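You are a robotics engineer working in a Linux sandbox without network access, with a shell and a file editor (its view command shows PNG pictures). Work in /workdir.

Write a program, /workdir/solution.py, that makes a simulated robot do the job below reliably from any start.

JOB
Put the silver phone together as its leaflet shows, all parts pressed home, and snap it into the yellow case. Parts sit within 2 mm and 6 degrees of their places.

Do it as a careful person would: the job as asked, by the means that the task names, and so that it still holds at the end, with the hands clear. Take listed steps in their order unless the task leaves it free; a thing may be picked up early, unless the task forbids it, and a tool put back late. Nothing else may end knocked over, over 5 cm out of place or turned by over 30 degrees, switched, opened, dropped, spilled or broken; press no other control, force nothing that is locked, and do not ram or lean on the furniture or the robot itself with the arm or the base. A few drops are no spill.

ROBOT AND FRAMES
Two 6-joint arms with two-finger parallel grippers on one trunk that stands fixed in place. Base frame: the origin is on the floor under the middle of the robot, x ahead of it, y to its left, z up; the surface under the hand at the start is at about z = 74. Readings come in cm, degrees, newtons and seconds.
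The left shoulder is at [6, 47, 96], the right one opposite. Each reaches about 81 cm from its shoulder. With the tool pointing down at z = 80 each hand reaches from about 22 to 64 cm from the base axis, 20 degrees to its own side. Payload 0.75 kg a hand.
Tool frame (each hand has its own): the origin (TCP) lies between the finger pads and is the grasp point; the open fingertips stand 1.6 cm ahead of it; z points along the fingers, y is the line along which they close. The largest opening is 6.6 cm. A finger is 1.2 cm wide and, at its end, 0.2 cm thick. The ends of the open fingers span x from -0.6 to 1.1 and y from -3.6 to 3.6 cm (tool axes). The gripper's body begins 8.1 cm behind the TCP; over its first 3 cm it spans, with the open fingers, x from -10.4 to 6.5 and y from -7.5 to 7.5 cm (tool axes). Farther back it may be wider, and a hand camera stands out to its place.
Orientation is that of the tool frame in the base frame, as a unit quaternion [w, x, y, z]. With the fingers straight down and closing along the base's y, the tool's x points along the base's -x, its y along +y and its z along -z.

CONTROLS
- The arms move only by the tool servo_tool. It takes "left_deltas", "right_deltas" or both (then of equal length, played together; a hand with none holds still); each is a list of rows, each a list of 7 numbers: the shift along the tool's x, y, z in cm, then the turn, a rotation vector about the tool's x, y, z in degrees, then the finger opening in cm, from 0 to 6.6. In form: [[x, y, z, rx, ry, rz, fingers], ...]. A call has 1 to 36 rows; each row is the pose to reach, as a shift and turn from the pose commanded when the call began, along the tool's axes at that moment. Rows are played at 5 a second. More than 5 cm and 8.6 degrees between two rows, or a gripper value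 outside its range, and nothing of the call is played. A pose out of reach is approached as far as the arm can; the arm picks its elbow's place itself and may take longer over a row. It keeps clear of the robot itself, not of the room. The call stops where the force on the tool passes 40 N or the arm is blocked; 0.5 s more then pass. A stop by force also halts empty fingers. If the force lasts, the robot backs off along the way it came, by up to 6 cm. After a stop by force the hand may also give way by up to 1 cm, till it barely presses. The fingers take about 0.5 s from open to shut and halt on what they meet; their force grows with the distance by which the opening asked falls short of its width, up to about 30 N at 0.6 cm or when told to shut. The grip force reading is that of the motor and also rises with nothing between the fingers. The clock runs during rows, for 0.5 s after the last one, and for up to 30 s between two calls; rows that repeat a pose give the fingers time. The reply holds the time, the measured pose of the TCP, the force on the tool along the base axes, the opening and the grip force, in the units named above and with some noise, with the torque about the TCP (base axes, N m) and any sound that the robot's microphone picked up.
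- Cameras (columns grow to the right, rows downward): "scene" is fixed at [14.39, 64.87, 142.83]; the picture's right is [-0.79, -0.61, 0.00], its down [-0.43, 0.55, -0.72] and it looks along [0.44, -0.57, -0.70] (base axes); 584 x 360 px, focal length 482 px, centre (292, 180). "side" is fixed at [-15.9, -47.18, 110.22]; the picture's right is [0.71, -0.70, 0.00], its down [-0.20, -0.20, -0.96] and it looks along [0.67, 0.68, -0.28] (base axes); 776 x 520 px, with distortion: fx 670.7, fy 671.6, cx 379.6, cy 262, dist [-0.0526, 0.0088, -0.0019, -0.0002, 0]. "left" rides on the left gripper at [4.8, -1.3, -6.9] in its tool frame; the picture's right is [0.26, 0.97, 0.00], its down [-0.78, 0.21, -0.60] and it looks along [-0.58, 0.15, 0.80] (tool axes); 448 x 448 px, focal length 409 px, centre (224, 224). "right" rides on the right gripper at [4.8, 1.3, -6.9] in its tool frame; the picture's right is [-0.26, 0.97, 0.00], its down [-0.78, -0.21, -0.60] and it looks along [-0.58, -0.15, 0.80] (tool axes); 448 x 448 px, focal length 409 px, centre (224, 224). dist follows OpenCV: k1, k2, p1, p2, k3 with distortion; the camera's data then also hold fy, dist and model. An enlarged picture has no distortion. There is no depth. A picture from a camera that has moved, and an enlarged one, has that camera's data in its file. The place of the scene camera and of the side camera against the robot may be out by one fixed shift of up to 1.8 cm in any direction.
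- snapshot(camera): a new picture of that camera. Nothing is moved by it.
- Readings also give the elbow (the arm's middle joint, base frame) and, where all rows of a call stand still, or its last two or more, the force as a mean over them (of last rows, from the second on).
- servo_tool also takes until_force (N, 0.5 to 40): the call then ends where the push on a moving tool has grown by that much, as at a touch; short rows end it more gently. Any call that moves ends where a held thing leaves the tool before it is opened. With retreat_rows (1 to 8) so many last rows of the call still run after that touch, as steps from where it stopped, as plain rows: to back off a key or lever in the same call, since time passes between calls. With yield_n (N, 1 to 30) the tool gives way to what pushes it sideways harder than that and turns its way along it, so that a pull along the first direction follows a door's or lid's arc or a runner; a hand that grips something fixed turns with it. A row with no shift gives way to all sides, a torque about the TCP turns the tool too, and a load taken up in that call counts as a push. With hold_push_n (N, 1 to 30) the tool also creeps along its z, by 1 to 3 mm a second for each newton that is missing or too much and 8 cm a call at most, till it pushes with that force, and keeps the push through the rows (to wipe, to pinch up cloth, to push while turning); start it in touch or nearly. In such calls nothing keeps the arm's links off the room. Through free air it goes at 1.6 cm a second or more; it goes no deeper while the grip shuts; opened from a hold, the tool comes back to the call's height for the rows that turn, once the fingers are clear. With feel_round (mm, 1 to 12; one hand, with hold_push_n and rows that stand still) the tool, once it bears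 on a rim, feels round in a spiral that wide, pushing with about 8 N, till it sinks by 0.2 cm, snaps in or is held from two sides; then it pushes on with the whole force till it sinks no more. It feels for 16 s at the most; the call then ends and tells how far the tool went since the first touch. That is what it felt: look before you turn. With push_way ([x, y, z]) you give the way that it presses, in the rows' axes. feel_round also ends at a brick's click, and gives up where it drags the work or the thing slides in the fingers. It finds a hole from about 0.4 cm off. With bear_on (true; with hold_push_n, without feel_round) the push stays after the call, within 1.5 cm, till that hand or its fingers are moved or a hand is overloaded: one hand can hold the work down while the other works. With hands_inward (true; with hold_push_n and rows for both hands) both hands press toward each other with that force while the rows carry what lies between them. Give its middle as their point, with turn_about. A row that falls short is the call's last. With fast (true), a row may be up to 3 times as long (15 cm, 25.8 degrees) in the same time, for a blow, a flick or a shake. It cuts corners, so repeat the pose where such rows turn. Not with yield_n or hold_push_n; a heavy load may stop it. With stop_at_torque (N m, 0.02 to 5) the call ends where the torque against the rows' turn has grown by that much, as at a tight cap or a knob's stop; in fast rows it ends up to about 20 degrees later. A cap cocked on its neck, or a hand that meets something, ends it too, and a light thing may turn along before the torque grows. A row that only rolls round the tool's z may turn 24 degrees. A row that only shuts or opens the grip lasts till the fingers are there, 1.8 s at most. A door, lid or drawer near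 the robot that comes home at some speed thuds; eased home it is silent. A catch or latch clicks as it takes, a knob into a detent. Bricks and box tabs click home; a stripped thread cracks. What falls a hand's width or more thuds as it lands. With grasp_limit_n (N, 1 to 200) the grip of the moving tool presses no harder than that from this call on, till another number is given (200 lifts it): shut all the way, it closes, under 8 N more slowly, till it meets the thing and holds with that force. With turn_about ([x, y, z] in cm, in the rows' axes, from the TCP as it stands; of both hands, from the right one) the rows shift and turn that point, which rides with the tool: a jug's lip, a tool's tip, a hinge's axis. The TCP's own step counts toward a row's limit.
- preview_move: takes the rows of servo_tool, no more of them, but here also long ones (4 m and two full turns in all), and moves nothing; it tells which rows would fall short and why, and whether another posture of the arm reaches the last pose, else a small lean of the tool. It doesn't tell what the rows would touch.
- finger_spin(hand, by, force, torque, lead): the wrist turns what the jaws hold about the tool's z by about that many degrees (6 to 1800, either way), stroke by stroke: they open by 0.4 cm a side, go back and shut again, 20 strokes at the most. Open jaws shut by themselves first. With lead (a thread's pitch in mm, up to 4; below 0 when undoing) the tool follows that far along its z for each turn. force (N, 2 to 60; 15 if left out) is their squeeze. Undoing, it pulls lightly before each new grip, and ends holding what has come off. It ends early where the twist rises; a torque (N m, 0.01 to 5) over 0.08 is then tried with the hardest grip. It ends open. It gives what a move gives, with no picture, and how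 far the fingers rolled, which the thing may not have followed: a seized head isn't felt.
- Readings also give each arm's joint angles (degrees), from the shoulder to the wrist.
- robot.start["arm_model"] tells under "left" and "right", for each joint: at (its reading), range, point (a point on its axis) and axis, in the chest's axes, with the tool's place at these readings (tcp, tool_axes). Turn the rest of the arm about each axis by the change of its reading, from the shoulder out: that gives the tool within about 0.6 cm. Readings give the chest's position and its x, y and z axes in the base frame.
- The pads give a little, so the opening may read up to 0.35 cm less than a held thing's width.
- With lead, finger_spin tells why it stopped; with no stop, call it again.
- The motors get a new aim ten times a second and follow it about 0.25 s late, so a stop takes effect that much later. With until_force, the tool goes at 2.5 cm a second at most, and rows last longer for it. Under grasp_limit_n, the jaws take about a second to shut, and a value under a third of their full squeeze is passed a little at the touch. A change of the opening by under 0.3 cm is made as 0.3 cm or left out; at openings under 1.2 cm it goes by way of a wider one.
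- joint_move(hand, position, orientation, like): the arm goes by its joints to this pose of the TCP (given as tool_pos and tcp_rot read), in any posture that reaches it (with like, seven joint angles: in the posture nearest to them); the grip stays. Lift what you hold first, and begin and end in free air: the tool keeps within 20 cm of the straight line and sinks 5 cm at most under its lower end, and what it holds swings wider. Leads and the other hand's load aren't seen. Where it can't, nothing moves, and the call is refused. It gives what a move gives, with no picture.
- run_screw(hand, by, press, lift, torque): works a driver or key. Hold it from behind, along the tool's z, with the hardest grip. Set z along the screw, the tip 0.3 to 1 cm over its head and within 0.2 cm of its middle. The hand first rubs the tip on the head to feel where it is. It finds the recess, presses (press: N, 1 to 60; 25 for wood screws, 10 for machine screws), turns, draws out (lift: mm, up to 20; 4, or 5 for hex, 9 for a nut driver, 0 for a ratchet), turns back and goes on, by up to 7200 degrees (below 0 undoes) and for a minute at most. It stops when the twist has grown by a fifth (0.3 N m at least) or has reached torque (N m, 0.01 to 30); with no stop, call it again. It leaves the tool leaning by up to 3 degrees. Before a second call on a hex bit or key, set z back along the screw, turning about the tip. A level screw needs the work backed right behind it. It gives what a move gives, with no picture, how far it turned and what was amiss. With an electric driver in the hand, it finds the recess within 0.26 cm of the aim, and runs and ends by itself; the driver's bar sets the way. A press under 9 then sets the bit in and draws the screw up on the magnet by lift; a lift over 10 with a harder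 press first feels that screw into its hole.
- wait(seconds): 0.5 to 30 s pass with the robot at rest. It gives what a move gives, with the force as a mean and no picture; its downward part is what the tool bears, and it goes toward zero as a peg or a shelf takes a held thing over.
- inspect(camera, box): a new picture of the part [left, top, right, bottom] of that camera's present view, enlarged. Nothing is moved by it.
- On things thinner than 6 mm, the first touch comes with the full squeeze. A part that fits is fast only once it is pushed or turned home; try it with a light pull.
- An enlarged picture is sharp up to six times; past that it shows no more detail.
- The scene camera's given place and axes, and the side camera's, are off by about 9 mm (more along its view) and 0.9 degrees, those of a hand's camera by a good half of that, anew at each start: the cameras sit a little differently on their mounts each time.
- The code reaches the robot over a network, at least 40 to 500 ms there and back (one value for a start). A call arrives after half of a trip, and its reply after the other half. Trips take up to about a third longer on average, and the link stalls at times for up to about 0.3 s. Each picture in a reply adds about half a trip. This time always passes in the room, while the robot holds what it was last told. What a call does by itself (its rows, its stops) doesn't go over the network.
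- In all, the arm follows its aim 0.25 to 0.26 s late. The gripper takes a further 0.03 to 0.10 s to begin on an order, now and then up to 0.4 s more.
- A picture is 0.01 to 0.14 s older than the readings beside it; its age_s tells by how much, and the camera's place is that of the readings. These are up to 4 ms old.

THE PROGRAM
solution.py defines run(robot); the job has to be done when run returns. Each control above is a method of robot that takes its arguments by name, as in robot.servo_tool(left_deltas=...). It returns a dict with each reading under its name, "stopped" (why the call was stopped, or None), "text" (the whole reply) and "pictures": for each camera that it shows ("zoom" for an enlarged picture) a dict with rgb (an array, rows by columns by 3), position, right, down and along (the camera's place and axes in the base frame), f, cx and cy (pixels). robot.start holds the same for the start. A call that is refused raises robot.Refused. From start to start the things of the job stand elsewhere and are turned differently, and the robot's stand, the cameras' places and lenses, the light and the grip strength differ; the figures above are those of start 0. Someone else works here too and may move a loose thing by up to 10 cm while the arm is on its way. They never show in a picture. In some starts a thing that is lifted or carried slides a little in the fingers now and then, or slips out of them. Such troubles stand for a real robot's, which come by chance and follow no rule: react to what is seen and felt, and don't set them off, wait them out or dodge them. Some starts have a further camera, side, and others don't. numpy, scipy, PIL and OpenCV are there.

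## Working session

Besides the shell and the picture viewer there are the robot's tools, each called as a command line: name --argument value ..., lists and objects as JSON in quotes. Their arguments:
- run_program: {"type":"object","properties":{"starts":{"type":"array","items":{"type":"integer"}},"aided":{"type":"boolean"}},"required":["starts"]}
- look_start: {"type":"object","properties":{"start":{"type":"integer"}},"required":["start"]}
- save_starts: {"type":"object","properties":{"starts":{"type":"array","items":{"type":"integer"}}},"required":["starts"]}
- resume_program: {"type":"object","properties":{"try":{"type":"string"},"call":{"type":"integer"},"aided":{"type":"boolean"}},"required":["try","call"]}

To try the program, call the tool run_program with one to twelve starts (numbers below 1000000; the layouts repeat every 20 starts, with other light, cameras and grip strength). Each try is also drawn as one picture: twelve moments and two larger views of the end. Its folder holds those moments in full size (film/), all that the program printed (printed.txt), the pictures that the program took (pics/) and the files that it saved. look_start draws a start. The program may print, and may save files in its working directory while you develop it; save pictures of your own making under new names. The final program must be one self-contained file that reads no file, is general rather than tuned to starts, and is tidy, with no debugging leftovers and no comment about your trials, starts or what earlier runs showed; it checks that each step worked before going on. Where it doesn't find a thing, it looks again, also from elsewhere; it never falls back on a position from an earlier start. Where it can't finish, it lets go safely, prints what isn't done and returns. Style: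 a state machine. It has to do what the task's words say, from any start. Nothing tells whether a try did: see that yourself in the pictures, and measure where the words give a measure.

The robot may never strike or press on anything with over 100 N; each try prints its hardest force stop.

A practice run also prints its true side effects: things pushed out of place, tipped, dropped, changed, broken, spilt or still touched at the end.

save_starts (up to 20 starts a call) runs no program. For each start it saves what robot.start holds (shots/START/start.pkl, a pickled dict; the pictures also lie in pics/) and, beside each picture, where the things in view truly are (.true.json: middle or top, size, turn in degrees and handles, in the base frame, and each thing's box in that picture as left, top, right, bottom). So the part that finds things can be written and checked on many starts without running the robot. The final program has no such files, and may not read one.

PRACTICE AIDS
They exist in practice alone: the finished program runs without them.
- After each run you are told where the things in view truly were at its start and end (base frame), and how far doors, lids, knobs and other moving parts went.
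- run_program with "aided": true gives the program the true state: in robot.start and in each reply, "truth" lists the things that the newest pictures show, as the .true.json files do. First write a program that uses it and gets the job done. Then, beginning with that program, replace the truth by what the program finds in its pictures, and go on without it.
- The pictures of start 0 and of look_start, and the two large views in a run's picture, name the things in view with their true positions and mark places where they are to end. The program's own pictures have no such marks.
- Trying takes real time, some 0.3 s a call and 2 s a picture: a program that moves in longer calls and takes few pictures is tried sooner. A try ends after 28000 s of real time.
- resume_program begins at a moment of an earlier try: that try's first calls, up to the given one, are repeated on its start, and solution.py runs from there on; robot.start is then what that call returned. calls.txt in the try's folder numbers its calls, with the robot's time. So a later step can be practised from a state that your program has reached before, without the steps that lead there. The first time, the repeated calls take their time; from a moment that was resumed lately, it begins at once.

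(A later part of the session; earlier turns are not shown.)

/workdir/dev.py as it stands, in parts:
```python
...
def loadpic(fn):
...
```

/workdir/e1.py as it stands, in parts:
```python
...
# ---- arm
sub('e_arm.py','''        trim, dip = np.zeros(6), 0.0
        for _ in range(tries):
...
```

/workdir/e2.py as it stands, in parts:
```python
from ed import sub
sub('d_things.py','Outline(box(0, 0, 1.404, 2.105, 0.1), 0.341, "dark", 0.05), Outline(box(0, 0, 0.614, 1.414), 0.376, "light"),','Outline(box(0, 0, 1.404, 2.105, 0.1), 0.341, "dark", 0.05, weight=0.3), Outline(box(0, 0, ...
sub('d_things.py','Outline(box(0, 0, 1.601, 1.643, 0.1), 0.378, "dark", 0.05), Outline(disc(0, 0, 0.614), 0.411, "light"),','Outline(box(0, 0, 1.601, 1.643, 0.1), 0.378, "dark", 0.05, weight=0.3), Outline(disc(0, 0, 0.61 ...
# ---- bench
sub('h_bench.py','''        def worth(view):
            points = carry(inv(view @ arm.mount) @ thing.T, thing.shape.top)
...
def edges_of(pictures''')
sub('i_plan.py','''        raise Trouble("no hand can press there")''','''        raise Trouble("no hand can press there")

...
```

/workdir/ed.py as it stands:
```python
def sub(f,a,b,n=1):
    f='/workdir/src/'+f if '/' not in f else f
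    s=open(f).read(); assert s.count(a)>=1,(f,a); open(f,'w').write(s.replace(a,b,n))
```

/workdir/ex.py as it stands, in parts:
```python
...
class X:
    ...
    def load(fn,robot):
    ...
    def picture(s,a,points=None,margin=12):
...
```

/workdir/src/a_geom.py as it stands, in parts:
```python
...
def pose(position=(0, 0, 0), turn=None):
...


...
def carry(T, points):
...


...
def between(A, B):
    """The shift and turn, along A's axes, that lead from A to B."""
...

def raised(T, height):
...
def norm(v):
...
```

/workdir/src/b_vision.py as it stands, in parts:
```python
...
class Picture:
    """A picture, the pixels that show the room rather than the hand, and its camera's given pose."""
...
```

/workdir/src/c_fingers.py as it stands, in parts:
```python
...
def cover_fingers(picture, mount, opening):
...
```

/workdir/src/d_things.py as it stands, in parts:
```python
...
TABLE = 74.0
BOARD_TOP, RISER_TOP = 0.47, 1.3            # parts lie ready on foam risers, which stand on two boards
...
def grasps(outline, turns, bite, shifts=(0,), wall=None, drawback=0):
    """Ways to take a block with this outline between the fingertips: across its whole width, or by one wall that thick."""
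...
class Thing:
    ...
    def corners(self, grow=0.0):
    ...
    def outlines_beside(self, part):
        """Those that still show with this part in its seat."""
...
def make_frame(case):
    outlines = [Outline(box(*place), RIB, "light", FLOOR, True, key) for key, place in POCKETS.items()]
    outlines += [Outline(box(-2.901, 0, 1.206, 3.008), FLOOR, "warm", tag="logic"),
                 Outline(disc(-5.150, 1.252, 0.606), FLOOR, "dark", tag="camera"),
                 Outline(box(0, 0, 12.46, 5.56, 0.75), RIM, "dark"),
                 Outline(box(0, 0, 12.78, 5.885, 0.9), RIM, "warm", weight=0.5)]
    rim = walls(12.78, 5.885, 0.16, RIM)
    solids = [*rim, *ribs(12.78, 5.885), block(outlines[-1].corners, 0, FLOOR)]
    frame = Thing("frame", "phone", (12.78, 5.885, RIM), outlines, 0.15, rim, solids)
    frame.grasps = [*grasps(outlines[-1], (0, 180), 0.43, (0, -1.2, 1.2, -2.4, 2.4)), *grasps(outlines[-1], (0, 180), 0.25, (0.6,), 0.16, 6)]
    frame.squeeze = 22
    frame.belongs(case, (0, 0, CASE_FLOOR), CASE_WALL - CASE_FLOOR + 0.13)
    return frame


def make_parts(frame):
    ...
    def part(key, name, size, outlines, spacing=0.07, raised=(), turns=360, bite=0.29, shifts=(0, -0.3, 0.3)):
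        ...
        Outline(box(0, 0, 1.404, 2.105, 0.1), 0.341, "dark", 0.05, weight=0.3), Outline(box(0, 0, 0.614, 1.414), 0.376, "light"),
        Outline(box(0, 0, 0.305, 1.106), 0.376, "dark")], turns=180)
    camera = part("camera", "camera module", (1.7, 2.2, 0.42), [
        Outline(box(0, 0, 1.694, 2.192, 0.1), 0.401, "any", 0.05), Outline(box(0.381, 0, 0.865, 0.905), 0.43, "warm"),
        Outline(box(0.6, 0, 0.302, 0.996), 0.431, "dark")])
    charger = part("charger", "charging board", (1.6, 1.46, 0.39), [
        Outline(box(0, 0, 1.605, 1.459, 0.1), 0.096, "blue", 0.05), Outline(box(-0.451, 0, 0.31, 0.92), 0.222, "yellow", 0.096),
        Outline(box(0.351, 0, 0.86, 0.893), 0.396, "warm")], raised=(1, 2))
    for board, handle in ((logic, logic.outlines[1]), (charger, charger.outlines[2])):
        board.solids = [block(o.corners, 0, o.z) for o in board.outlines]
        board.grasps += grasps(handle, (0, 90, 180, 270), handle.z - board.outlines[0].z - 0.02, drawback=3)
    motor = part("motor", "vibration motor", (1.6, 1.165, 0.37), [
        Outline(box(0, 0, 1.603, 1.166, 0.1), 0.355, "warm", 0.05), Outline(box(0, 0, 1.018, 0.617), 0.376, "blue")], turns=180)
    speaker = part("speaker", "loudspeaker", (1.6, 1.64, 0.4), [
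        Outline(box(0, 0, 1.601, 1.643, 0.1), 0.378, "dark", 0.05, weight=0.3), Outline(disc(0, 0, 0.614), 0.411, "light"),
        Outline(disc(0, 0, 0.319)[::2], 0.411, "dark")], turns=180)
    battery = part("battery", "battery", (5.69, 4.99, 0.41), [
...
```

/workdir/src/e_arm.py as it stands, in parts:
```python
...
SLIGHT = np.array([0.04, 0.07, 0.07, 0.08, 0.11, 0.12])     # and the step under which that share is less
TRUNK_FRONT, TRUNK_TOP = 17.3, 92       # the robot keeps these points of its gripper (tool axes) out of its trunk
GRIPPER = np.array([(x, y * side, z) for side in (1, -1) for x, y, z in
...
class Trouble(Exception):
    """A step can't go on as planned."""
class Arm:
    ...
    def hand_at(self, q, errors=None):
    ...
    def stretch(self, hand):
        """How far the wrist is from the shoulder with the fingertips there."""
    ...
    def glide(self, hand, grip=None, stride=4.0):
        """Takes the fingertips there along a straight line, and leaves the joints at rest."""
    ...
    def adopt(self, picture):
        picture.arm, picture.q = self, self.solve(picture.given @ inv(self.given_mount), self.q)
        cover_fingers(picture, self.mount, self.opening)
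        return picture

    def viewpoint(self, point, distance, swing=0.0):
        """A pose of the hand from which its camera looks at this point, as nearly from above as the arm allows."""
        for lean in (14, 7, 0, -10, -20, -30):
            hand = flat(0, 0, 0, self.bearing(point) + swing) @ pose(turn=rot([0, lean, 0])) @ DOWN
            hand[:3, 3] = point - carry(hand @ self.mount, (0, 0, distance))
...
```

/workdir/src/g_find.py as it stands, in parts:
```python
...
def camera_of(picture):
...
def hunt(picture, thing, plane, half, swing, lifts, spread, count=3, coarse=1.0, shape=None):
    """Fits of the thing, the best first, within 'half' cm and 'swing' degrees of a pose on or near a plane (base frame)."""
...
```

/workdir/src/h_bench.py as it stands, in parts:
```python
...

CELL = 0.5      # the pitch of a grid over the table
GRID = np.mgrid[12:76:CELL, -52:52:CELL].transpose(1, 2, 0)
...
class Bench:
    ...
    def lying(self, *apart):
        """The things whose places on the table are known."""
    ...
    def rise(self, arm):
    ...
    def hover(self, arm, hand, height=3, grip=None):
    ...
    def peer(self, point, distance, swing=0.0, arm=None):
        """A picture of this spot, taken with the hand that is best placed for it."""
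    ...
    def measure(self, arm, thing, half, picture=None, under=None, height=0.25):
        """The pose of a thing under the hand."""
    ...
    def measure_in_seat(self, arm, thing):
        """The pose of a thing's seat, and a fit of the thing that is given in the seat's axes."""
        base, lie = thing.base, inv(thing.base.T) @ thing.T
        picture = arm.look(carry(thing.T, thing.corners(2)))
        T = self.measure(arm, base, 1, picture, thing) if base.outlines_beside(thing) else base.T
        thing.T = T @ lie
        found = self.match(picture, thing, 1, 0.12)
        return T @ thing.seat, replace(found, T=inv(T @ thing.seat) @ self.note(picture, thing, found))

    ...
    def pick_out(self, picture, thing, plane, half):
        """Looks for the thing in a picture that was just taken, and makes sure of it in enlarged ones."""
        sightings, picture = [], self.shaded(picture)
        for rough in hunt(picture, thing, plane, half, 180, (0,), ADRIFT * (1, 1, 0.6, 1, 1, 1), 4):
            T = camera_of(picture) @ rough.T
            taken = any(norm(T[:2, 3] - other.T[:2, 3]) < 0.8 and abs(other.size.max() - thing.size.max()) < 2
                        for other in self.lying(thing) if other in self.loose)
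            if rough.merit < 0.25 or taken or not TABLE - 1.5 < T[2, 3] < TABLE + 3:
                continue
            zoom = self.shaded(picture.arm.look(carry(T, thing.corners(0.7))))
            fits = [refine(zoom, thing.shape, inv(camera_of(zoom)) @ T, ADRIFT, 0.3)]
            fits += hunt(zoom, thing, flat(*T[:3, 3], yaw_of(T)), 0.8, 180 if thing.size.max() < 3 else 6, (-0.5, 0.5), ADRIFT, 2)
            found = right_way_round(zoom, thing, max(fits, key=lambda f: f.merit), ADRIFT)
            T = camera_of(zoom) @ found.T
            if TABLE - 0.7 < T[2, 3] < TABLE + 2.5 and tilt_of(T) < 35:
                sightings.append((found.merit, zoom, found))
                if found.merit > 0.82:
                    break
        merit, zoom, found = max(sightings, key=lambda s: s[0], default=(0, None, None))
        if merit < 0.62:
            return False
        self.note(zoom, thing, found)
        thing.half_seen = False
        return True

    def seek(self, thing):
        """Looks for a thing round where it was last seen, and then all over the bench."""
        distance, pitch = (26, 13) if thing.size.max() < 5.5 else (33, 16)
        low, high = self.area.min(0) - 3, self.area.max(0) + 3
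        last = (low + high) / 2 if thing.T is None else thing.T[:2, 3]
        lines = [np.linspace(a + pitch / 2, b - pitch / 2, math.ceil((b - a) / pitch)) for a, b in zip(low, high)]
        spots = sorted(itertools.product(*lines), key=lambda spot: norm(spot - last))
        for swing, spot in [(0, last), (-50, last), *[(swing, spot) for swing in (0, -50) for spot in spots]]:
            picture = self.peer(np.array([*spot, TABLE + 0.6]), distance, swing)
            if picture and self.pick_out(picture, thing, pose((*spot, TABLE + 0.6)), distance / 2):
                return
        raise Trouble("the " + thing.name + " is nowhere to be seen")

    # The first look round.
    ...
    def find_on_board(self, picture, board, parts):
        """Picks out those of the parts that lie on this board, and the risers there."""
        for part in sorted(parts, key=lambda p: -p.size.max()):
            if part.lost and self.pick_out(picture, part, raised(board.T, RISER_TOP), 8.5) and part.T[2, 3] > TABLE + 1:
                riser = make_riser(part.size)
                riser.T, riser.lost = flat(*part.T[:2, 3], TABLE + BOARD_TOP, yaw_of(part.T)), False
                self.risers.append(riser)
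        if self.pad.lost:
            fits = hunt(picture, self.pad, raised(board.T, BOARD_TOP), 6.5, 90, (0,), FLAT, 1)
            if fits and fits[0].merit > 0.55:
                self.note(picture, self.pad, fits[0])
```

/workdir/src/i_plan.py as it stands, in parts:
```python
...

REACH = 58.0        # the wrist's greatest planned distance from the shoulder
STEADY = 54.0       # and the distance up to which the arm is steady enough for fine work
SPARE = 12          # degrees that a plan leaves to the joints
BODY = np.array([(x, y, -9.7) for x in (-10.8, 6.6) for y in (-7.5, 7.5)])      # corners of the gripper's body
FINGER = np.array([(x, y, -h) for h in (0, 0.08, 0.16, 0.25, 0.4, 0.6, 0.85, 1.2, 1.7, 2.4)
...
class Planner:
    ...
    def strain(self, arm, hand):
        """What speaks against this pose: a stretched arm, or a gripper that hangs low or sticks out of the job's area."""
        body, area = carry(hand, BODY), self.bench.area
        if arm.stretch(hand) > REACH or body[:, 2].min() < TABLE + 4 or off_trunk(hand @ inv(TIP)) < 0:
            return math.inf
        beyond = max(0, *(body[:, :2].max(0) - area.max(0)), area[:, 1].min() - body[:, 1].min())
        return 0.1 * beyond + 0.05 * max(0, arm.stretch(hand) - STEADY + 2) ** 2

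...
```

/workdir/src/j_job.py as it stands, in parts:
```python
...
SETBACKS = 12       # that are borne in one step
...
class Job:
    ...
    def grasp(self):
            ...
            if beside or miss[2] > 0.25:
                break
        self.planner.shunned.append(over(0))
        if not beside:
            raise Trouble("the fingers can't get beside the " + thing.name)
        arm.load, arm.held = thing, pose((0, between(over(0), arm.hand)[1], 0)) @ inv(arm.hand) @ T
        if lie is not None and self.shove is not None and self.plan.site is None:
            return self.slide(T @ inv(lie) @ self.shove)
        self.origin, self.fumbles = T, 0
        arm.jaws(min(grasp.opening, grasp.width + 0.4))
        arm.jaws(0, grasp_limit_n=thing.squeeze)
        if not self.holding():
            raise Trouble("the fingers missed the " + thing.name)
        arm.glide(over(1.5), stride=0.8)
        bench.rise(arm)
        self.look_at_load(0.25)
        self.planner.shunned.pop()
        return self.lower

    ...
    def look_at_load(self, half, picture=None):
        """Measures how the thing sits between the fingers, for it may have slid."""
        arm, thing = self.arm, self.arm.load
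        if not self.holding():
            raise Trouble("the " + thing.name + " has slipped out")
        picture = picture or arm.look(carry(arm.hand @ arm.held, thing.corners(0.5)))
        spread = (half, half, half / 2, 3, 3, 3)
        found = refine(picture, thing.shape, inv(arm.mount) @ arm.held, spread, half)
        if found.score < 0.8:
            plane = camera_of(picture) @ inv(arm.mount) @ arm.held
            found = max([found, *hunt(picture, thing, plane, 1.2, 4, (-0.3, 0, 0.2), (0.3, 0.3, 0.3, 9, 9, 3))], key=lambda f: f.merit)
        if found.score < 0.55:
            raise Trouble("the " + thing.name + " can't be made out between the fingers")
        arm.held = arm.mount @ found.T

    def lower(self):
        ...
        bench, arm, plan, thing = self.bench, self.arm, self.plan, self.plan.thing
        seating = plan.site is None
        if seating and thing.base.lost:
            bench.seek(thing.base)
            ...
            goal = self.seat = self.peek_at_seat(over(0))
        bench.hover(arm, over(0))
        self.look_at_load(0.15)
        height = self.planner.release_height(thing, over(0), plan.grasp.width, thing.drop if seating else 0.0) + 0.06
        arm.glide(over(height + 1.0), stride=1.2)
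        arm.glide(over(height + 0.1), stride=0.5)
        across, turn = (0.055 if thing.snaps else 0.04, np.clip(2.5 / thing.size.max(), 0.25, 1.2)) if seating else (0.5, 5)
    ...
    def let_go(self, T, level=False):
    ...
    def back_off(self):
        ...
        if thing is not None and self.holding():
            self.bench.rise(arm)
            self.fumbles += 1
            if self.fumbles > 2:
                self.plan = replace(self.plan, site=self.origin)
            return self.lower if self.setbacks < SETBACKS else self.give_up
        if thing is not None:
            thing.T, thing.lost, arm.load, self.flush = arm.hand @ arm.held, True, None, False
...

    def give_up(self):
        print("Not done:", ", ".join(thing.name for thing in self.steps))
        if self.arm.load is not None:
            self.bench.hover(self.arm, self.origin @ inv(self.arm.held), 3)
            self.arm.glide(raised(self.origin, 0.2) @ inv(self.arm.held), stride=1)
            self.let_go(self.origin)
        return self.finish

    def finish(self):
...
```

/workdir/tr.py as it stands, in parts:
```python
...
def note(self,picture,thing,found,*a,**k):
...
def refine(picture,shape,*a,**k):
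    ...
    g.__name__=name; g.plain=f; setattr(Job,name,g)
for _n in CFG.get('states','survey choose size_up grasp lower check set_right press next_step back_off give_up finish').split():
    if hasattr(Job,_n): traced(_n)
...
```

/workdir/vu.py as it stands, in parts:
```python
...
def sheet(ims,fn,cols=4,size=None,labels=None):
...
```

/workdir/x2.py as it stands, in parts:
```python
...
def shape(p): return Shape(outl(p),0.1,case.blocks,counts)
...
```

View /workdir/v/a.jpg

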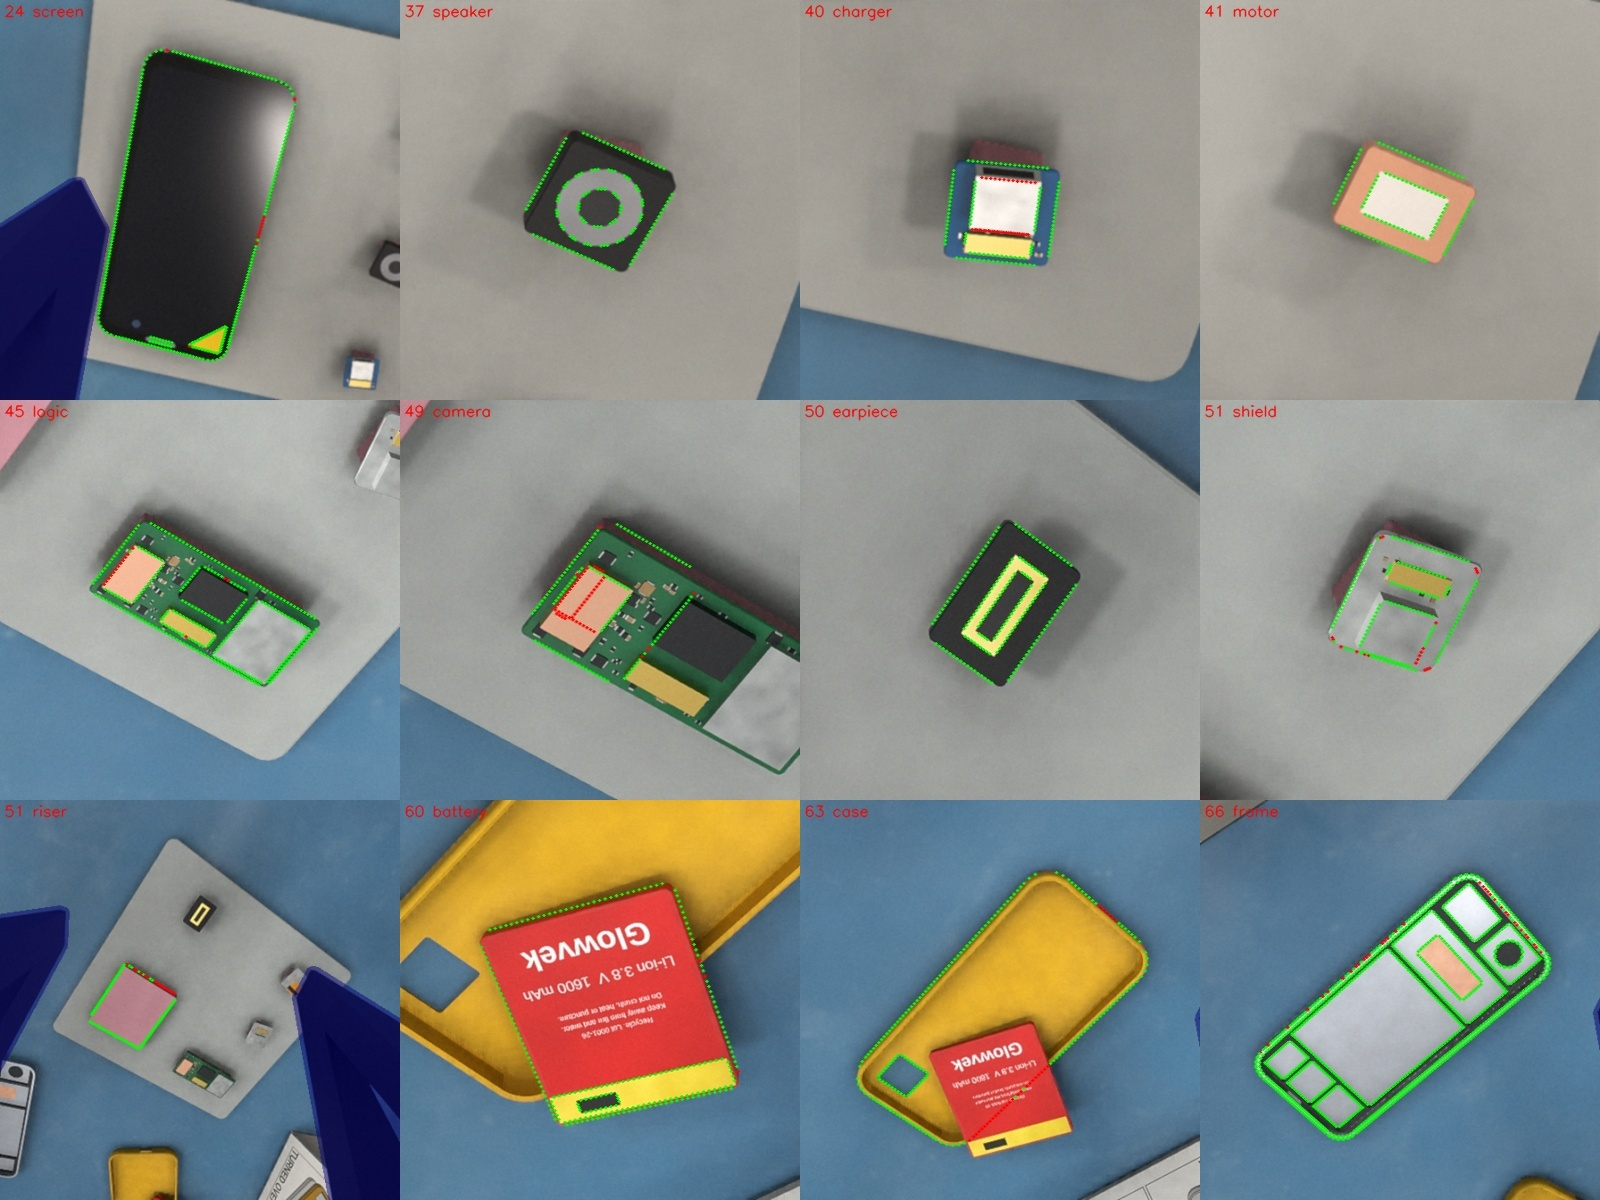

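```bash
cd /workdir && sed -n 75,146p src/b_vision.py; cat src/c_fingers.py; cat dev.py | head -60
```

```text
    gone = np.zeros(len(points), bool)
    for low, high in blocks:
        a, b = (low + 0.01 - points) / ray, (high - 0.01 - points) / ray
        gone |= np.maximum(np.minimum(a, b).max(1), 0) < np.maximum(a, b).min(1)
    return gone


class Picture:
    """A picture, the pixels that show the room rather than the hand, and its camera's given pose."""

    def __init__(self, data):
        self.rgb = np.asarray(data["rgb"], np.float32)
        self.f, self.centre = data["f"], np.array([data["cx"], data["cy"]]) - 0.5
        axes = np.array([data["right"], data["down"], data["along"]]).T
        self.given = pose(data["position"], Rotation.from_matrix(axes).as_matrix())
        self.clear = np.ones(self.rgb.shape[:2], np.uint8)
        self.blurs = {}

    def project(self, points):
        return self.f * points[..., :2] / np.maximum(points[..., 2:], 0.3) + self.centre

    def blurred(self, level):
        if level not in self.blurs:
            self.blurs[level] = cv2.GaussianBlur(self.rgb, (0, 0), 0.6 * 2 ** level)
        return self.blurs[level]

    def shows(self, pixels, margin=2):
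        h, w = self.clear.shape
        u, v = np.round(pixels).astype(int).T
        inside = (u >= margin) & (u < w - margin) & (v >= margin) & (v < h - margin)
        return inside & (self.clear[v.clip(0, h - 1), u.clip(0, w - 1)] > 0)

    def cover(self, points, grow=0):
        """Marks the hull of these points (camera axes) as hidden."""
        hull = cv2.convexHull(np.round(self.project(points)).clip(-2e4, 2e4).astype(np.int32))
        cv2.fillConvexPoly(self.clear, hull, 0)
        if grow:
            cv2.polylines(self.clear, [hull], True, 0, int(2 * grow))


def find_edges(picture, points, along, out, key, reach):
    """Looks across each edge (camera axes), up to 'reach' cm or 2 px to both sides.

    Gives the pixels found, the directions across, the contrast there and the reach in pixels."""
    pixels = picture.project(points)
    way = picture.project(points + 0.01 * along) - pixels
    way /= np.linalg.norm(way, axis=1, keepdims=True) + 1e-12
    across = np.c_[way[:, 1], -way[:, 0]]
    across *= np.sign(np.einsum("ij,ij->i", across, picture.project(points + 0.01 * out) - pixels) + 1e-12)[:, None]
    span = max(2.0, reach * picture.f / np.median(points[:, 2]))
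    level = max(0, round(math.log2(span / 5)))
    step = 0.5 * 2 ** level
    n = int(span / step) + 1
    offsets = np.arange(-n - 2, n + 3) * step
    profile = 0
    for side in (-2, 0, 2):
        grid = (pixels + side * step * way)[:, None] + offsets[None, :, None] * across[:, None]
        profile = profile + cv2.remap(picture.blurred(level), grid.astype(np.float32), None, cv2.INTER_CUBIC,
                                      borderMode=cv2.BORDER_REPLICATE) / 3
    gain = np.clip(100 / (profile.mean((1, 2), keepdims=True) + 1), 1, 2.2)       # for edges that lie in shadow
    change = (profile[:, :-2] - profile[:, 2:]) * 2.5 * gain
    response = np.where((key == 0)[:, None], np.linalg.norm(change, axis=2) * 0.577,
                        np.einsum("ijk,ik->ij", change, WEIGHTS[key]))
    left, mid, right = response[:, :-2], response[:, 1:-1], response[:, 2:]
    peaks = np.where((mid > left) & (mid >= right) & (mid > 0), mid, 0)
    best = np.argmax(np.sqrt(peaks) * np.exp(-0.7 * (offsets[2:-2] / span) ** 2), axis=1)
    i = np.arange(len(points))
    a, b, c = left[i, best], mid[i, best], right[i, best]
    shift = offsets[2:-2][best] + step * np.clip(0.5 * (c - a) / np.maximum(2 * b - a - c, 1e-6), -0.5, 0.5)
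    return pixels + shift[:, None] * across, across, peaks[i, best], span




# ---------------------------------------------------------------- the fingers as the hand's camera sees them

TIP = pose((0.37, 0, 1.6))      # the hand's frame: the middle of the fingertips' ends, in the tool frame
TIP_HALF = 0.50                 # half a fingertip's width
TIP_THICK = 0.153
OUTER_EDGE = np.array([0.198, 0.4385, -1])      # ways in which a finger's long edges run back from its tip
FAR_EDGE = np.array([-0.344, 0.092, -1])


def finger_corners(opening):
    """Outer, inner and far corner of the tip of the finger on the +y side (hand axes)."""
    y = opening / 2
    return np.array([[TIP_HALF, y + TIP_THICK, 0.02], [TIP_HALF, y, 0], [-TIP_HALF, y, 0]])


class FingerEdges:
    """The edges of both open fingers, made to be fitted like a Shape."""

    def __init__(self, opening):
        outer, inner, far = finger_corners(opening)
        rows = []
        for a, b, out, n in [(outer, inner, (0, 0, 1), 3), (inner, far, (0, -1, 0.5), 10),
                             (outer, outer + 2.2 * OUTER_EDGE, (0, 1, 0), 20), (far, far + 2.2 * FAR_EDGE, (0, -1, 0), 20)]:
            for t in np.linspace(0.3, 0.7, n) if n == 3 else np.linspace(0.08, 0.92, n):
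                rows += [np.array([a + t * (b - a), (b - a) / norm(b - a), out]) * (1, side, 1) for side in (1, -1)]
        self.top, self.along, self.out = np.array(rows).transpose(1, 0, 2)
        self.key, self.weight = np.full(len(rows), KEYS.index("dark")), np.ones(len(rows))

    def seen_from(self, eye):
        inner_face = self.out[:, 1] * self.top[:, 1] < 0
        return self.top, ~inner_face | ((self.top[:, 1] - eye[1]) * np.sign(self.top[:, 1]) > 0.5)


def find_mount(picture, opening, given):
    """Where the hand's camera truly sits in the hand's frame, judged by the open fingers in its picture."""
    edges = FingerEdges(opening)
    points, out = carry(inv(given), edges.top), edges.out @ given[:3, :3]
    light = cv2.GaussianBlur(picture.rgb.max(2), (0, 0), 1.5)
    lateral = np.arange(-2.4, 2.41, 0.1)
    shifts = np.array(np.meshgrid(lateral, lateral, np.arange(-3.3, 3.31, 0.3))).reshape(3, -1).T
    score = np.zeros(len(shifts))
    for point, way in zip(points, out):
        pixels = [picture.project(point + shifts + side * way).astype(np.float32)[None] for side in (0.12, -0.12)]
        a, b = [np.hstack([cv2.remap(light, part, None, cv2.INTER_LINEAR, borderValue=-1e4)
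                           for part in np.array_split(p, 4, axis=1)])[0] for p in pixels]
        score += np.where((a >= 0) & (b >= 0), np.clip((a - b) / (np.abs(a + b) + 20), -0.3, 0.3), 0.05)
    guess = pose(shifts[np.argmax(score)]) @ inv(given)
    return fit([picture], edges, guess, (1, 1, 1, 0.7, 0.7, 0.7), (0.25, 0.15, 0.08, 0.04, 0.02))


def cover_fingers(picture, mount, opening):
    outer, inner, far = finger_corners(opening)
    y = opening / 2
    wedge = [outer, inner, far, outer + 5.3 * OUTER_EDGE, (1.6, y + 0.3, -5.3), far + 5.3 * FAR_EDGE]
    knuckle = [(x, y + dy, z) for x, dy, z in [(1.85, 0.45, -5.6), (1.6, 2.7, -5.1), (1.9, 0.45, -7.3), (1.9, 2.9, -7.3),
                                               (-2.4, 0.4, -5.3), (-2.6, 0.4, -7.5), (-2.6, 2.9, -7.5)]]
    for part in (wedge, knuckle):
        for side in (1, -1):
            picture.cover(carry(inv(mount), np.array(part) * (1, side, 1)), 2.5 + picture.f / 400)
import glob,pickle,sys
for _f in sorted(glob.glob('/workdir/src/[a-w]_*.py')): exec(compile(open(_f).read(),_f,'exec'))
from vu import sheet
def draw(pic,shape,T,found=None,crop=True,size=None,r=1):
    im=pic.rgb.astype(np.uint8).copy()
    im[pic.clear==0]=im[pic.clear==0]//2+np.array([0,0,60],np.uint8)
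    P,vis=shape.seen_from(inv(T)[:3,3]); px=pic.project(carry(T,P))
    x0=y0=0; k=1
    if crop:
        lo=np.maximum(px.min(0)-25,0).astype(int); hi=np.minimum(px.max(0)+25,im.shape[1::-1]).astype(int)
        if (hi-lo).min()>10: im=im[lo[1]:hi[1],lo[0]:hi[0]]; px=px-lo
    if size:
        k=size/max(im.shape[:2]); im=cv2.resize(im,None,fx=k,fy=k,interpolation=cv2.INTER_CUBIC if k>1 else cv2.INTER_AREA); px=(px+.5)*k-.5
    im=np.ascontiguousarray(im)
    for j in np.flatnonzero(vis):
        c=(255,0,255) if found is None else (0,255,255) if np.isnan(found[j]) else (0,255,0) if found[j]>.5 else (255,0,0)
        cv2.circle(im,tuple(np.round(px[j].clip(-9999,9999)*16).astype(int).tolist()),int(r*16),c,-1,cv2.LINE_AA,4)
    return im
def truthT(t): return flat(t['centre'][0],t['centre'][1],t['foot_top_z'][0],t['yaw'])
def ortho(pic,T,z,half,cell,grid=1.0):
    v,c=from_above(pic,T@pose((0,0,z)),half,cell); v=np.ascontiguousarray(v[::-1].astype(np.uint8)); n=len(v)
    for k in range(-int(half/grid),int(half/grid)+1):
        p=int(round(n//2+k*grid/cell))
        for j in range(-int(half/grid),int(half/grid)+1):
            q=int(round(n//2+j*grid/cell)); cv2.drawMarker(v,(p,q),(255,0,0) if k and j else (0,255,0),cv2.MARKER_CROSS,5,1)
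    return v
def Q(q): return Rotation.from_quat([q[1],q[2],q[3],q[0]]).as_matrix()
import json,time
np.set_printoptions(precision=2,suppress=True,linewidth=200)
def loadpic(fn):
    d=json.load(open(fn[:-4]+'.json')); d['rgb']=cv2.imread(fn)[:,:,::-1]; return d
def truth_of(n):
    out={}
    for f in glob.glob(f'/workdir/shots/{n%20}/pics/*.true.json'):
        d=json.load(open(f))
        for t in (d if isinstance(d,list) else d['things']):
            if 'yaw' in t: out[t['name'],round(t['centre'][1]/20) if 'square parts' in t['name'] else 0]=t
    return list(out.values())
def offline(n,run='022'):
    class R: start=pickle.load(open(f'/workdir/shots/{n}/start.pkl','rb'))
    A={s:Arm(R,s) for s in ('left','right')}
    P=[A[f.split('_')[-1][:-4]].adopt(Picture(loadpic(f))) for f in sorted(glob.glob(f'/workdir/runs/{run}_start{n}/pics/*.png')) if f.split('_')[-1][:-4] in A]
    return R,A,P
```

```bash
cd /workdir && python3 - <<'P'
from ed import sub
E='e_arm.py'
sub(E,'''        cover_fingers(picture, self.mount, self.opening)
        return picture
''','''        cover_fingers(picture, self.mount, self.opening)
        camera = self.hand_at(picture.q) @ self.mount
        x, z = camera[0, 3] - TRUNK_EDGE[0], camera[2, 3] - TRUNK_EDGE[1]
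        if x < 5 and z > 0:
            picture.cover_beyond((z, 0, -x) @ camera[:3, :3])
        return picture
''')
sub(E,'''TRUNK_FRONT, TRUNK_TOP = 17.3, 92 ''','''TRUNK_EDGE = (15.5, 90.5)               # x and z of the trunk's upper front edge, which can hide things
TRUNK_FRONT, TRUNK_TOP = 17.3, 92 ''')
sub('b_vision.py','''            cv2.polylines(self.clear, [hull], True, 0, int(2 * grow))
''','''            cv2.polylines(self.clear, [hull], True, 0, int(2 * grow))

    def cover_beyond(self, normal):
        """Marks as hidden what lies behind the plane through the camera that has this normal."""
        v, u = np.ogrid[:self.clear.shape[0], :self.clear.shape[1]]
        self.clear[normal[0] * (u - self.centre[0]) + normal[1] * (v - self.centre[1]) + normal[2] * self.f < 0] = 0
''')
P
cat > t31.py <<'P'
import sys,pickle; from dev import *
import tr,dev
job,name,truth=pickle.load(open('runs/049_start13/ck_136.pkl','rb')); b=job.bench
fs=sorted(glob.glob('runs/049_start13/pics/*.png')); ims=[];lab=[]
for f in fs[30:130]:
    d=loadpic(f); p=Picture(d)
    arm=min(b.arms,key=lambda a:0) 
    side='left' if 'left' in f else 'right' if 'right' in f else None
    if not side: continue
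    arm=b.arms[side=='right']; arm.opening=6.6; p=arm.adopt(p); C=camera_of(p)
    if C[0,3]<20 and len(ims)<8:
        im=p.rgb.astype(np.uint8).copy(); im[p.clear==0]=im[p.clear==0]//2+np.array([60,0,0],np.uint8); ims.append(im); lab.append(f[-14:]+str(C[:3,3].round()))
sheet(ims,'v/a.jpg',4,400,lab)
P
python3 t31.py
```

```text
(no output)
```

View /workdir/v/a.jpg

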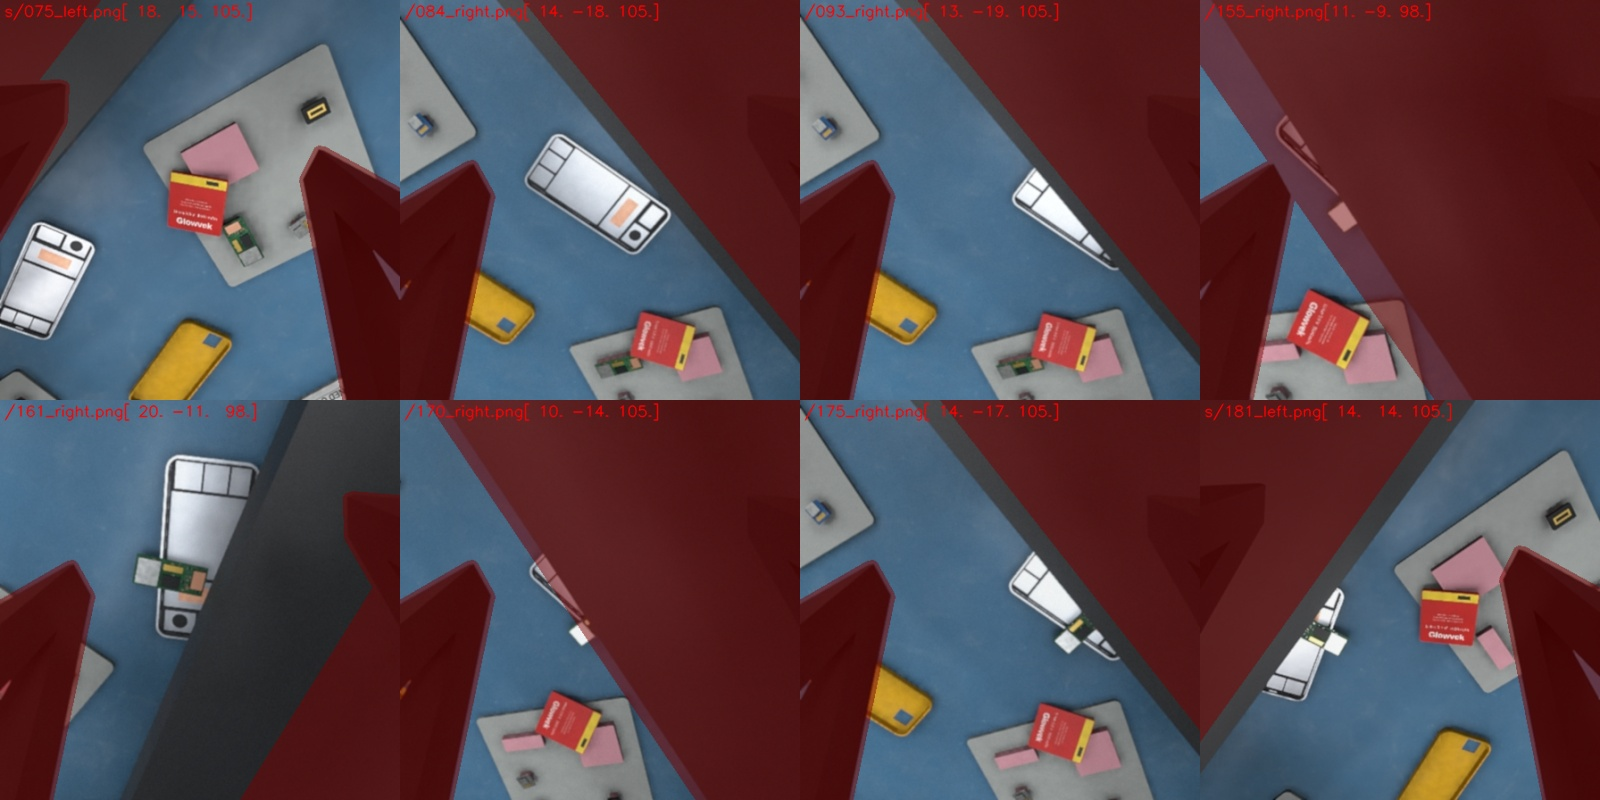

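```bash
cd /workdir && cat > t31.py <<'P'
import sys,pickle; from dev import *
import tr,dev
job,name,truth=pickle.load(open('runs/049_start13/ck_136.pkl','rb')); b=job.bench
rows=[]
for n,side,px in [('075','left',[(140,20),(60,120)]),('084','right',[(125,10),(398,355)]),('093','right',[(108,10),(398,382)]),('155','right',[(42,10),(275,398)]),('161','right',[(285,5),(122,398)]),('170','right',[(55,5),(310,398)]),('175','right',[(130,5),(398,328)]),('181','left',[(258,5),(3,362)])]:
    p=Picture(loadpic(f'runs/049_start13/pics/{n}_{side}.png')); arm=b.arms[side=='right']; p=arm.adopt(p); C=camera_of(p)
    for q in px:
        d=C[:3,:3]@np.r_[(np.array(q)*448/400-p.centre)/p.f,1]
        rows.append((d[2],-d[0],d[2]*C[0,3]-d[0]*C[2,3])); print(n,C[:3,3],'x at 74: %.1f'%(C[0,3]+d[0]/d[2]*(74-C[2,3])))
A=np.array(rows)[2:]; x=np.linalg.lstsq(A[:,:2],A[:,2],rcond=None)[0]; print(x,A[:,:2]@x-A[:,2])
P
python3 t31.py; python3 - <<'P'
import cv2
im=cv2.imread('/workdir/runs/049_start13/film.png'); import glob
print(glob.glob('/workdir/runs/049_start13/film/*')[:20], glob.glob('/workdir/shots/13/pics/*'))
P
```

```text
075 [ 18.19  14.66 104.86] x at 74: 15.3
075 [ 18.19  14.66 104.86] x at 74: 15.4
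084 [ 13.65 -18.21 104.86] x at 74: 17.9
084 [ 13.65 -18.21 104.86] x at 74: 18.7
093 [ 13.39 -18.56 104.94] x at 74: 18.9
093 [ 13.39 -18.56 104.94] x at 74: 20.5
155 [11.11 -9.28 98.42] x at 74: 20.2
155 [11.11 -9.28 98.42] x at 74: 21.1
161 [ 19.64 -11.23  98.36] x at 74: 17.3
161 [ 19.64 -11.23  98.36] x at 74: 17.0
170 [  9.97 -14.07 104.94] x at 74: 20.0
170 [  9.97 -14.07 104.94] x at 74: 20.2
175 [ 14.01 -17.3  104.86] x at 74: 18.0
175 [ 14.01 -17.3  104.86] x at 74: 17.2
181 [ 14.27  13.93 104.75] x at 74: 17.9
181 [ 14.27  13.93 104.75] x at 74: 18.4
[17.45 81.52] [-0.6  -0.    0.16  0.99 -0.08  0.41  0.67  0.27  0.15  0.17 -0.45 -0.85 -0.44 -0.01]
['/workdir/runs/049_start13/film/05_427s.png', '/workdir/runs/049_start13/film/03_167s.png', '/workdir/runs/049_start13/film/08_1012s.png', '/workdir/runs/049_start13/film/07_816s.png', '/workdir/runs/049_start13/film/06_593s.png', '/workdir/runs/049_start13/film/02_101s.png', '/workdir/runs/049_start13/film/10_1468s.png', '/workdir/runs/049_start13/film/01_60s.png', '/workdir/runs/049_start13/film/00_0s.png', '/workdir/runs/049_start13/film/11_1756s.png', '/workdir/runs/049_start13/film/09_1256s.png', '/workdir/runs/049_start13/film/04_272s.png'] ['/workdir/shots/13/pics/000_scene.png', '/workdir/shots/13/pics/000_left.json', '/workdir/shots/13/pics/000_left.png', '/workdir/shots/13/pics/000_side.true.json', '/workdir/shots/13/pics/000_scene.json', '/workdir/shots/13/pics/000_scene.true.json', '/workdir/shots/13/pics/000_right.true.json', '/workdir/shots/13/pics/000_right.png', '/workdir/shots/13/pics/000_left.true.json', '/workdir/shots/13/pics/000_side.json', '/workdir/shots/13/pics/000_right.json', '/workdir/shots/13/pics/000_side.png']
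```

View /workdir/start0/pics/000_scene.png

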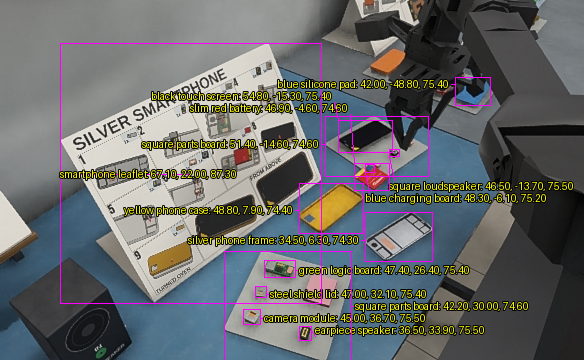

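```bash
cd /workdir && python3 - <<'P'
from ed import sub
E='e_arm.py'; J='j_job.py'; H='h_bench.py'; I='i_plan.py'; D='d_things.py'
sub(E,'TRUNK_EDGE = (15.5, 90.5)               # x and z of the trunk\'s upper front edge, which can hide things','TRUNK_EDGE = (17.8, 82)                 # x and z of the trunk\'s front edge, which can stand over the table')
sub(E,'if x < 5 and z > 0:','if x < 5 and z > 1:')
# grasps
sub(D,'''    frame.grasps = [*grasps(outlines[-1], (0, 180), 0.43, (0, -1.2, 1.2, -2.4, 2.4)), *grasps(outlines[-1], (0, 180), 0.25, (0.6,), 0.16, 6)]
''','''    frame.grasps = [*grasps(outlines[-1], (0, 180), 0.43, (0, -1.2, 1.2, -2.4, 2.4)), *grasps(outlines[-1], (0, 180), 0.25, (0.6,), 0.16, 6),
                    *grasps(outlines[-1], (90, 270), 0.3, (-1.4, 1.4), 0.16, 12)]
''')
sub(D,'for board, handle in ((logic, logic.outlines[1]), (charger, charger.outlines[2])):','for board, handle in ((logic, logic.outlines[1]), (shield, shield.outlines[2]), (charger, charger.outlines[2])):')
# reach
sub(I,'''REACH = 58.0        # the wrist's greatest planned distance from the shoulder
STEADY = 54.0       # and the distance up to which the arm is steady enough for fine work
SPARE = 12          # degrees that a plan leaves to the joints
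''','''UTMOST = 59.5       # the wrist's greatest distance from the shoulder in fetching a thing
REACH = 58.0        # and in putting it down
STEADY = 54.0       # the distance up to which the arm is steady enough for fine work
SPARE = 7           # degrees that a plan leaves to the joints
''')
sub(I,'if arm.stretch(hand) > REACH or body[:, 2].min() < TABLE + 4','if arm.stretch(hand) > UTMOST or body[:, 2].min() < TABLE + 3')
sub(I,'''        return 0.1 * beyond + 0.05 * max(0, arm.stretch(hand) - STEADY + 2) ** 2''','''        low = max(0, TABLE + 4.5 - body[:, 2].min())
        return 0.1 * beyond + 3 * low + 0.05 * max(0, arm.stretch(hand) - STEADY + 2) ** 2 + 2 * max(0, arm.stretch(hand) - REACH)''')
# sightings
sub(H,'''        """Looks for the thing in a picture that was just taken, and makes sure of it in enlarged ones."""''','''        """Looks for the thing in a picture that was just taken, and closer in enlarged ones. Gives its sightings."""''')
sub(H,'''            taken = any(norm(T[:2, 3] - other.T[:2, 3]) < 0.8 and abs(other.size.max() - thing.size.max()) < 2
                        for other in self.lying(thing) if other in self.loose)
''','''            taken = any(np.all(np.abs(between(other.T, T)[:2]) < other.size[:2] / 2) for other in self.lying(thing)
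                        if other in self.loose and other.size.max() < 5.5 and thing.size.max() < 5.5)
''')
sub(H,'''                sightings.append((found.merit, zoom, found))
                if found.merit > 0.82:
                    break
        merit, zoom, found = max(sightings, key=lambda s: s[0], default=(0, None, None))
        if merit < 0.62:
            return False
        self.note(zoom, thing, found)
        thing.half_seen = False
        return True
''','''                sightings.append((zoom, found))
                if found.merit > SURE:
                    break
        return sightings

    def trust(self, thing, sightings, least):
        """Notes the best of these sightings if it has that merit."""
        picture, found = max(sightings, key=lambda sighting: sighting[1].merit, default=(None, None))
        if found and found.merit > least:
            self.note(picture, thing, found)
            thing.half_seen = False
        return bool(found and found.merit > least)
''')
sub(H,'''        for swing, spot in [(0, last), (-50, last), *[(swing, spot) for swing in (0, -50) for spot in spots]]:
            picture = self.peer(np.array([*spot, TABLE + 0.6]), distance, swing)
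            if picture and self.pick_out(picture, thing, pose((*spot, TABLE + 0.6)), distance / 2):
                return
        raise Trouble("the " + thing.name + " is nowhere to be seen")
''','''        views = [(0, last), (-50, last), (50, last), *[(swing, spot) for swing in (0, -50) for spot in spots]]
        sightings = []
        for count, (swing, spot) in enumerate(views):
            picture = self.peer(np.array([*spot, TABLE + 0.6]), distance, swing)
            sightings += self.pick_out(picture, thing, pose((*spot, TABLE + 0.6)), distance / 2) if picture else []
            least = np.interp(count, (0, 2, len(spots) + 2), (SURE, LIKELY, BARELY)) if thing.size.max() < 5.5 else BARELY
            if self.trust(thing, sightings, least):
                return
        raise Trouble("the " + thing.name + " is nowhere to be seen")
''')
sub(H,'''            if part.lost and self.pick_out(picture, part, raised(board.T, RISER_TOP), 8.5) and part.T[2, 3] > TABLE + 1:
''','''            sightings = self.pick_out(picture, part, raised(board.T, RISER_TOP), 8.5) if part.lost else []
            if self.trust(part, sightings, LIKELY - 0.05) and part.T[2, 3] > TABLE + 1:
''')
sub(H,'''CELL = 0.5      # the pitch''','''SURE, LIKELY, BARELY = 0.82, 0.73, 0.62     # merits of a sighting
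CELL = 0.5      # the pitch''')
sub(H,'''        T = self.measure(arm, base, 1, picture, thing) if base.outlines_beside(thing) else base.T
''','''        under = thing if norm(between(thing.seat, lie)[:2]) < 0.7 else None
        T = self.measure(arm, base, 1, picture, under) if base.outlines_beside(thing) else base.T
''')
# job
sub(J,'''        arm.glide(over(1.5), stride=0.8)
        bench.rise(arm)
''','''        covered = max(0, TRUNK_EDGE[0] - carry(T, thing.corners())[:, 0].min())
        if covered:
            arm.glide(pose((covered, 0, 0)) @ over(0.3), stride=0.8)
        arm.glide(pose((covered, 0, 0)) @ over(1.5), stride=0.8)
        bench.rise(arm)
''')
sub(J,'''        self.origin, self.fumbles = T, 0
''','''        self.origin, self.fumbles = T, 0
''')
sub(J,'''            plane = camera_of(picture) @ inv(arm.mount) @ arm.held
            found = max([found, *hunt(picture, thing, plane, 1.2, 4, (-0.3, 0, 0.2), (0.3, 0.3, 0.3, 9, 9, 3))], key=lambda f: f.merit)
''','''            plane, spread = camera_of(picture) @ inv(arm.mount) @ arm.held, (0.3, 0.3, 0.3, 9, 9, 3)
            fits = hunt(picture, thing, plane, 1.2, 4, (-0.3, 0, 0.2), spread)
            if max(fit_.score for fit_ in [found, *fits]) < 0.65:      # it may have swung round between the fingertips
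                swings = [pose(turn=rot([0, side * angle, 0])) for angle in range(6, 45, 6) for side in (1, -1)]
                fits += [refine(picture, thing.shape, inv(arm.mount) @ swing @ arm.held, spread, 0.4) for swing in swings]
            found = max([found, *fits], key=lambda f: f.merit)
''')
sub(J,'''        bench.hover(arm, over(0))
        self.look_at_load(0.15)
        height''','''        bench.hover(arm, over(0))
        self.look_at_load(0.15)
        if self.planner.strain(arm, over(0)) == math.inf and self.planner.strain(arm, goal @ plan.grasp.hand) < math.inf:
            return self.put_back
        height''')
sub(J,'''            self.bench.rise(arm)
            self.fumbles += 1
            if self.fumbles > 2:
                self.plan = replace(self.plan, site=self.origin)
            return self.lower if self.setbacks < SETBACKS else self.give_up
''','''            self.bench.rise(arm)
            self.fumbles += 1
            return self.lower if self.fumbles < 3 and self.setbacks < SETBACKS else self.put_back
''')
sub(J,'''    def give_up(self):
        print("Not done:", ", ".join(thing.name for thing in self.steps))
        if self.arm.load is not None:
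            self.bench.hover(self.arm, self.origin @ inv(self.arm.held), 3)
            self.arm.glide(raised(self.origin, 0.2) @ inv(self.arm.held), stride=1)
            self.let_go(self.origin)
        return self.finish
''','''    def put_back(self):
        """Sets the thing down where it was taken. If it has swung round in the fingers, that turns it back."""
        arm, thing, hand = self.arm, self.arm.load, self.origin @ self.plan.grasp.hand
        self.setbacks += 0.5
        arm.glide(raised(arm.hand, 0.2 * thing.size.max()), stride=2)
        arm.glide(raised(hand, arm.hand[2, 3] - hand[2, 3]), stride=3)
        arm.glide(raised(hand, 0.2), stride=0.5)
        self.let_go(self.origin)
        thing.lost = True
        return self.choose

    def give_up(self):
        print("Not done:", ", ".join(thing.name for thing in self.steps))
        return self.finish
''')
P
sed -i "s/lower check set_right press next_step back_off/lower check set_right press next_step back_off put_back/" tr.py; python3 t30.py runs/049_start16/ck_379.pkl battery | head -20
```

```text
(59.46,7.49,74.81) yaw -1.8 tilt 10.7 [-0.17 -0.08  0.98] [('case', '(56.17,8.58,74.00) yaw 116.6 tilt 0.0'), ('frame', '(34.29,2.12,74.00) yaw -96.4 tilt 0.0'), ('speaker', '(35.26,-3.19,74.13) yaw -96.5 tilt 0.9'), ('battery', '(59.46,7.49,74.81) yaw -1.8 tilt 10.7'), ('screen', '(50.60,-15.17,75.29) yaw -115.2 tilt 0.0')]
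left turn 0 lean -24 stretch 58.2 strain 2.5 body z 78.8 reach False clear 0.10
left turn 0 lean -24 stretch 58.2 strain 2.5 body z 78.8 reach False clear 0.10
left turn 0 lean -35 stretch 56.0 strain inf body z 76.7 reach True clear 0.30
left turn 0 lean -35 stretch 56.0 strain inf body z 76.7 reach True clear 0.33
left turn 90 lean 24 stretch 59.8 strain inf body z 79.3 reach False clear 0.15
left turn 90 lean 24 stretch 59.8 strain inf body z 79.3 reach False clear 0.16
left turn 90 lean 35 stretch 58.3 strain inf body z 76.8 reach False clear 0.11
left turn 90 lean 35 stretch 58.3 strain inf body z 76.8 reach False clear 0.13
left turn 180 lean 24 stretch 58.2 strain inf body z 76.5 reach False clear 0.10
left turn 180 lean 24 stretch 58.2 strain inf body z 76.5 reach False clear 0.10
left turn 180 lean 35 stretch 56.0 strain inf body z 73.8 reach True clear 0.30
left turn 180 lean 35 stretch 56.0 strain inf body z 73.8 reach True clear 0.30
left turn -90 lean -24 stretch 59.8 strain inf body z 80.7 reach False clear 0.15
left turn -90 lean -24 stretch 59.8 strain inf body z 80.7 reach False clear 0.16
left turn -90 lean -35 stretch 58.3 strain 3.0 body z 78.9 reach False clear 0.11
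left turn -90 lean -35 stretch 58.3 strain 3.0 body z 78.9 reach False clear 0.13
```

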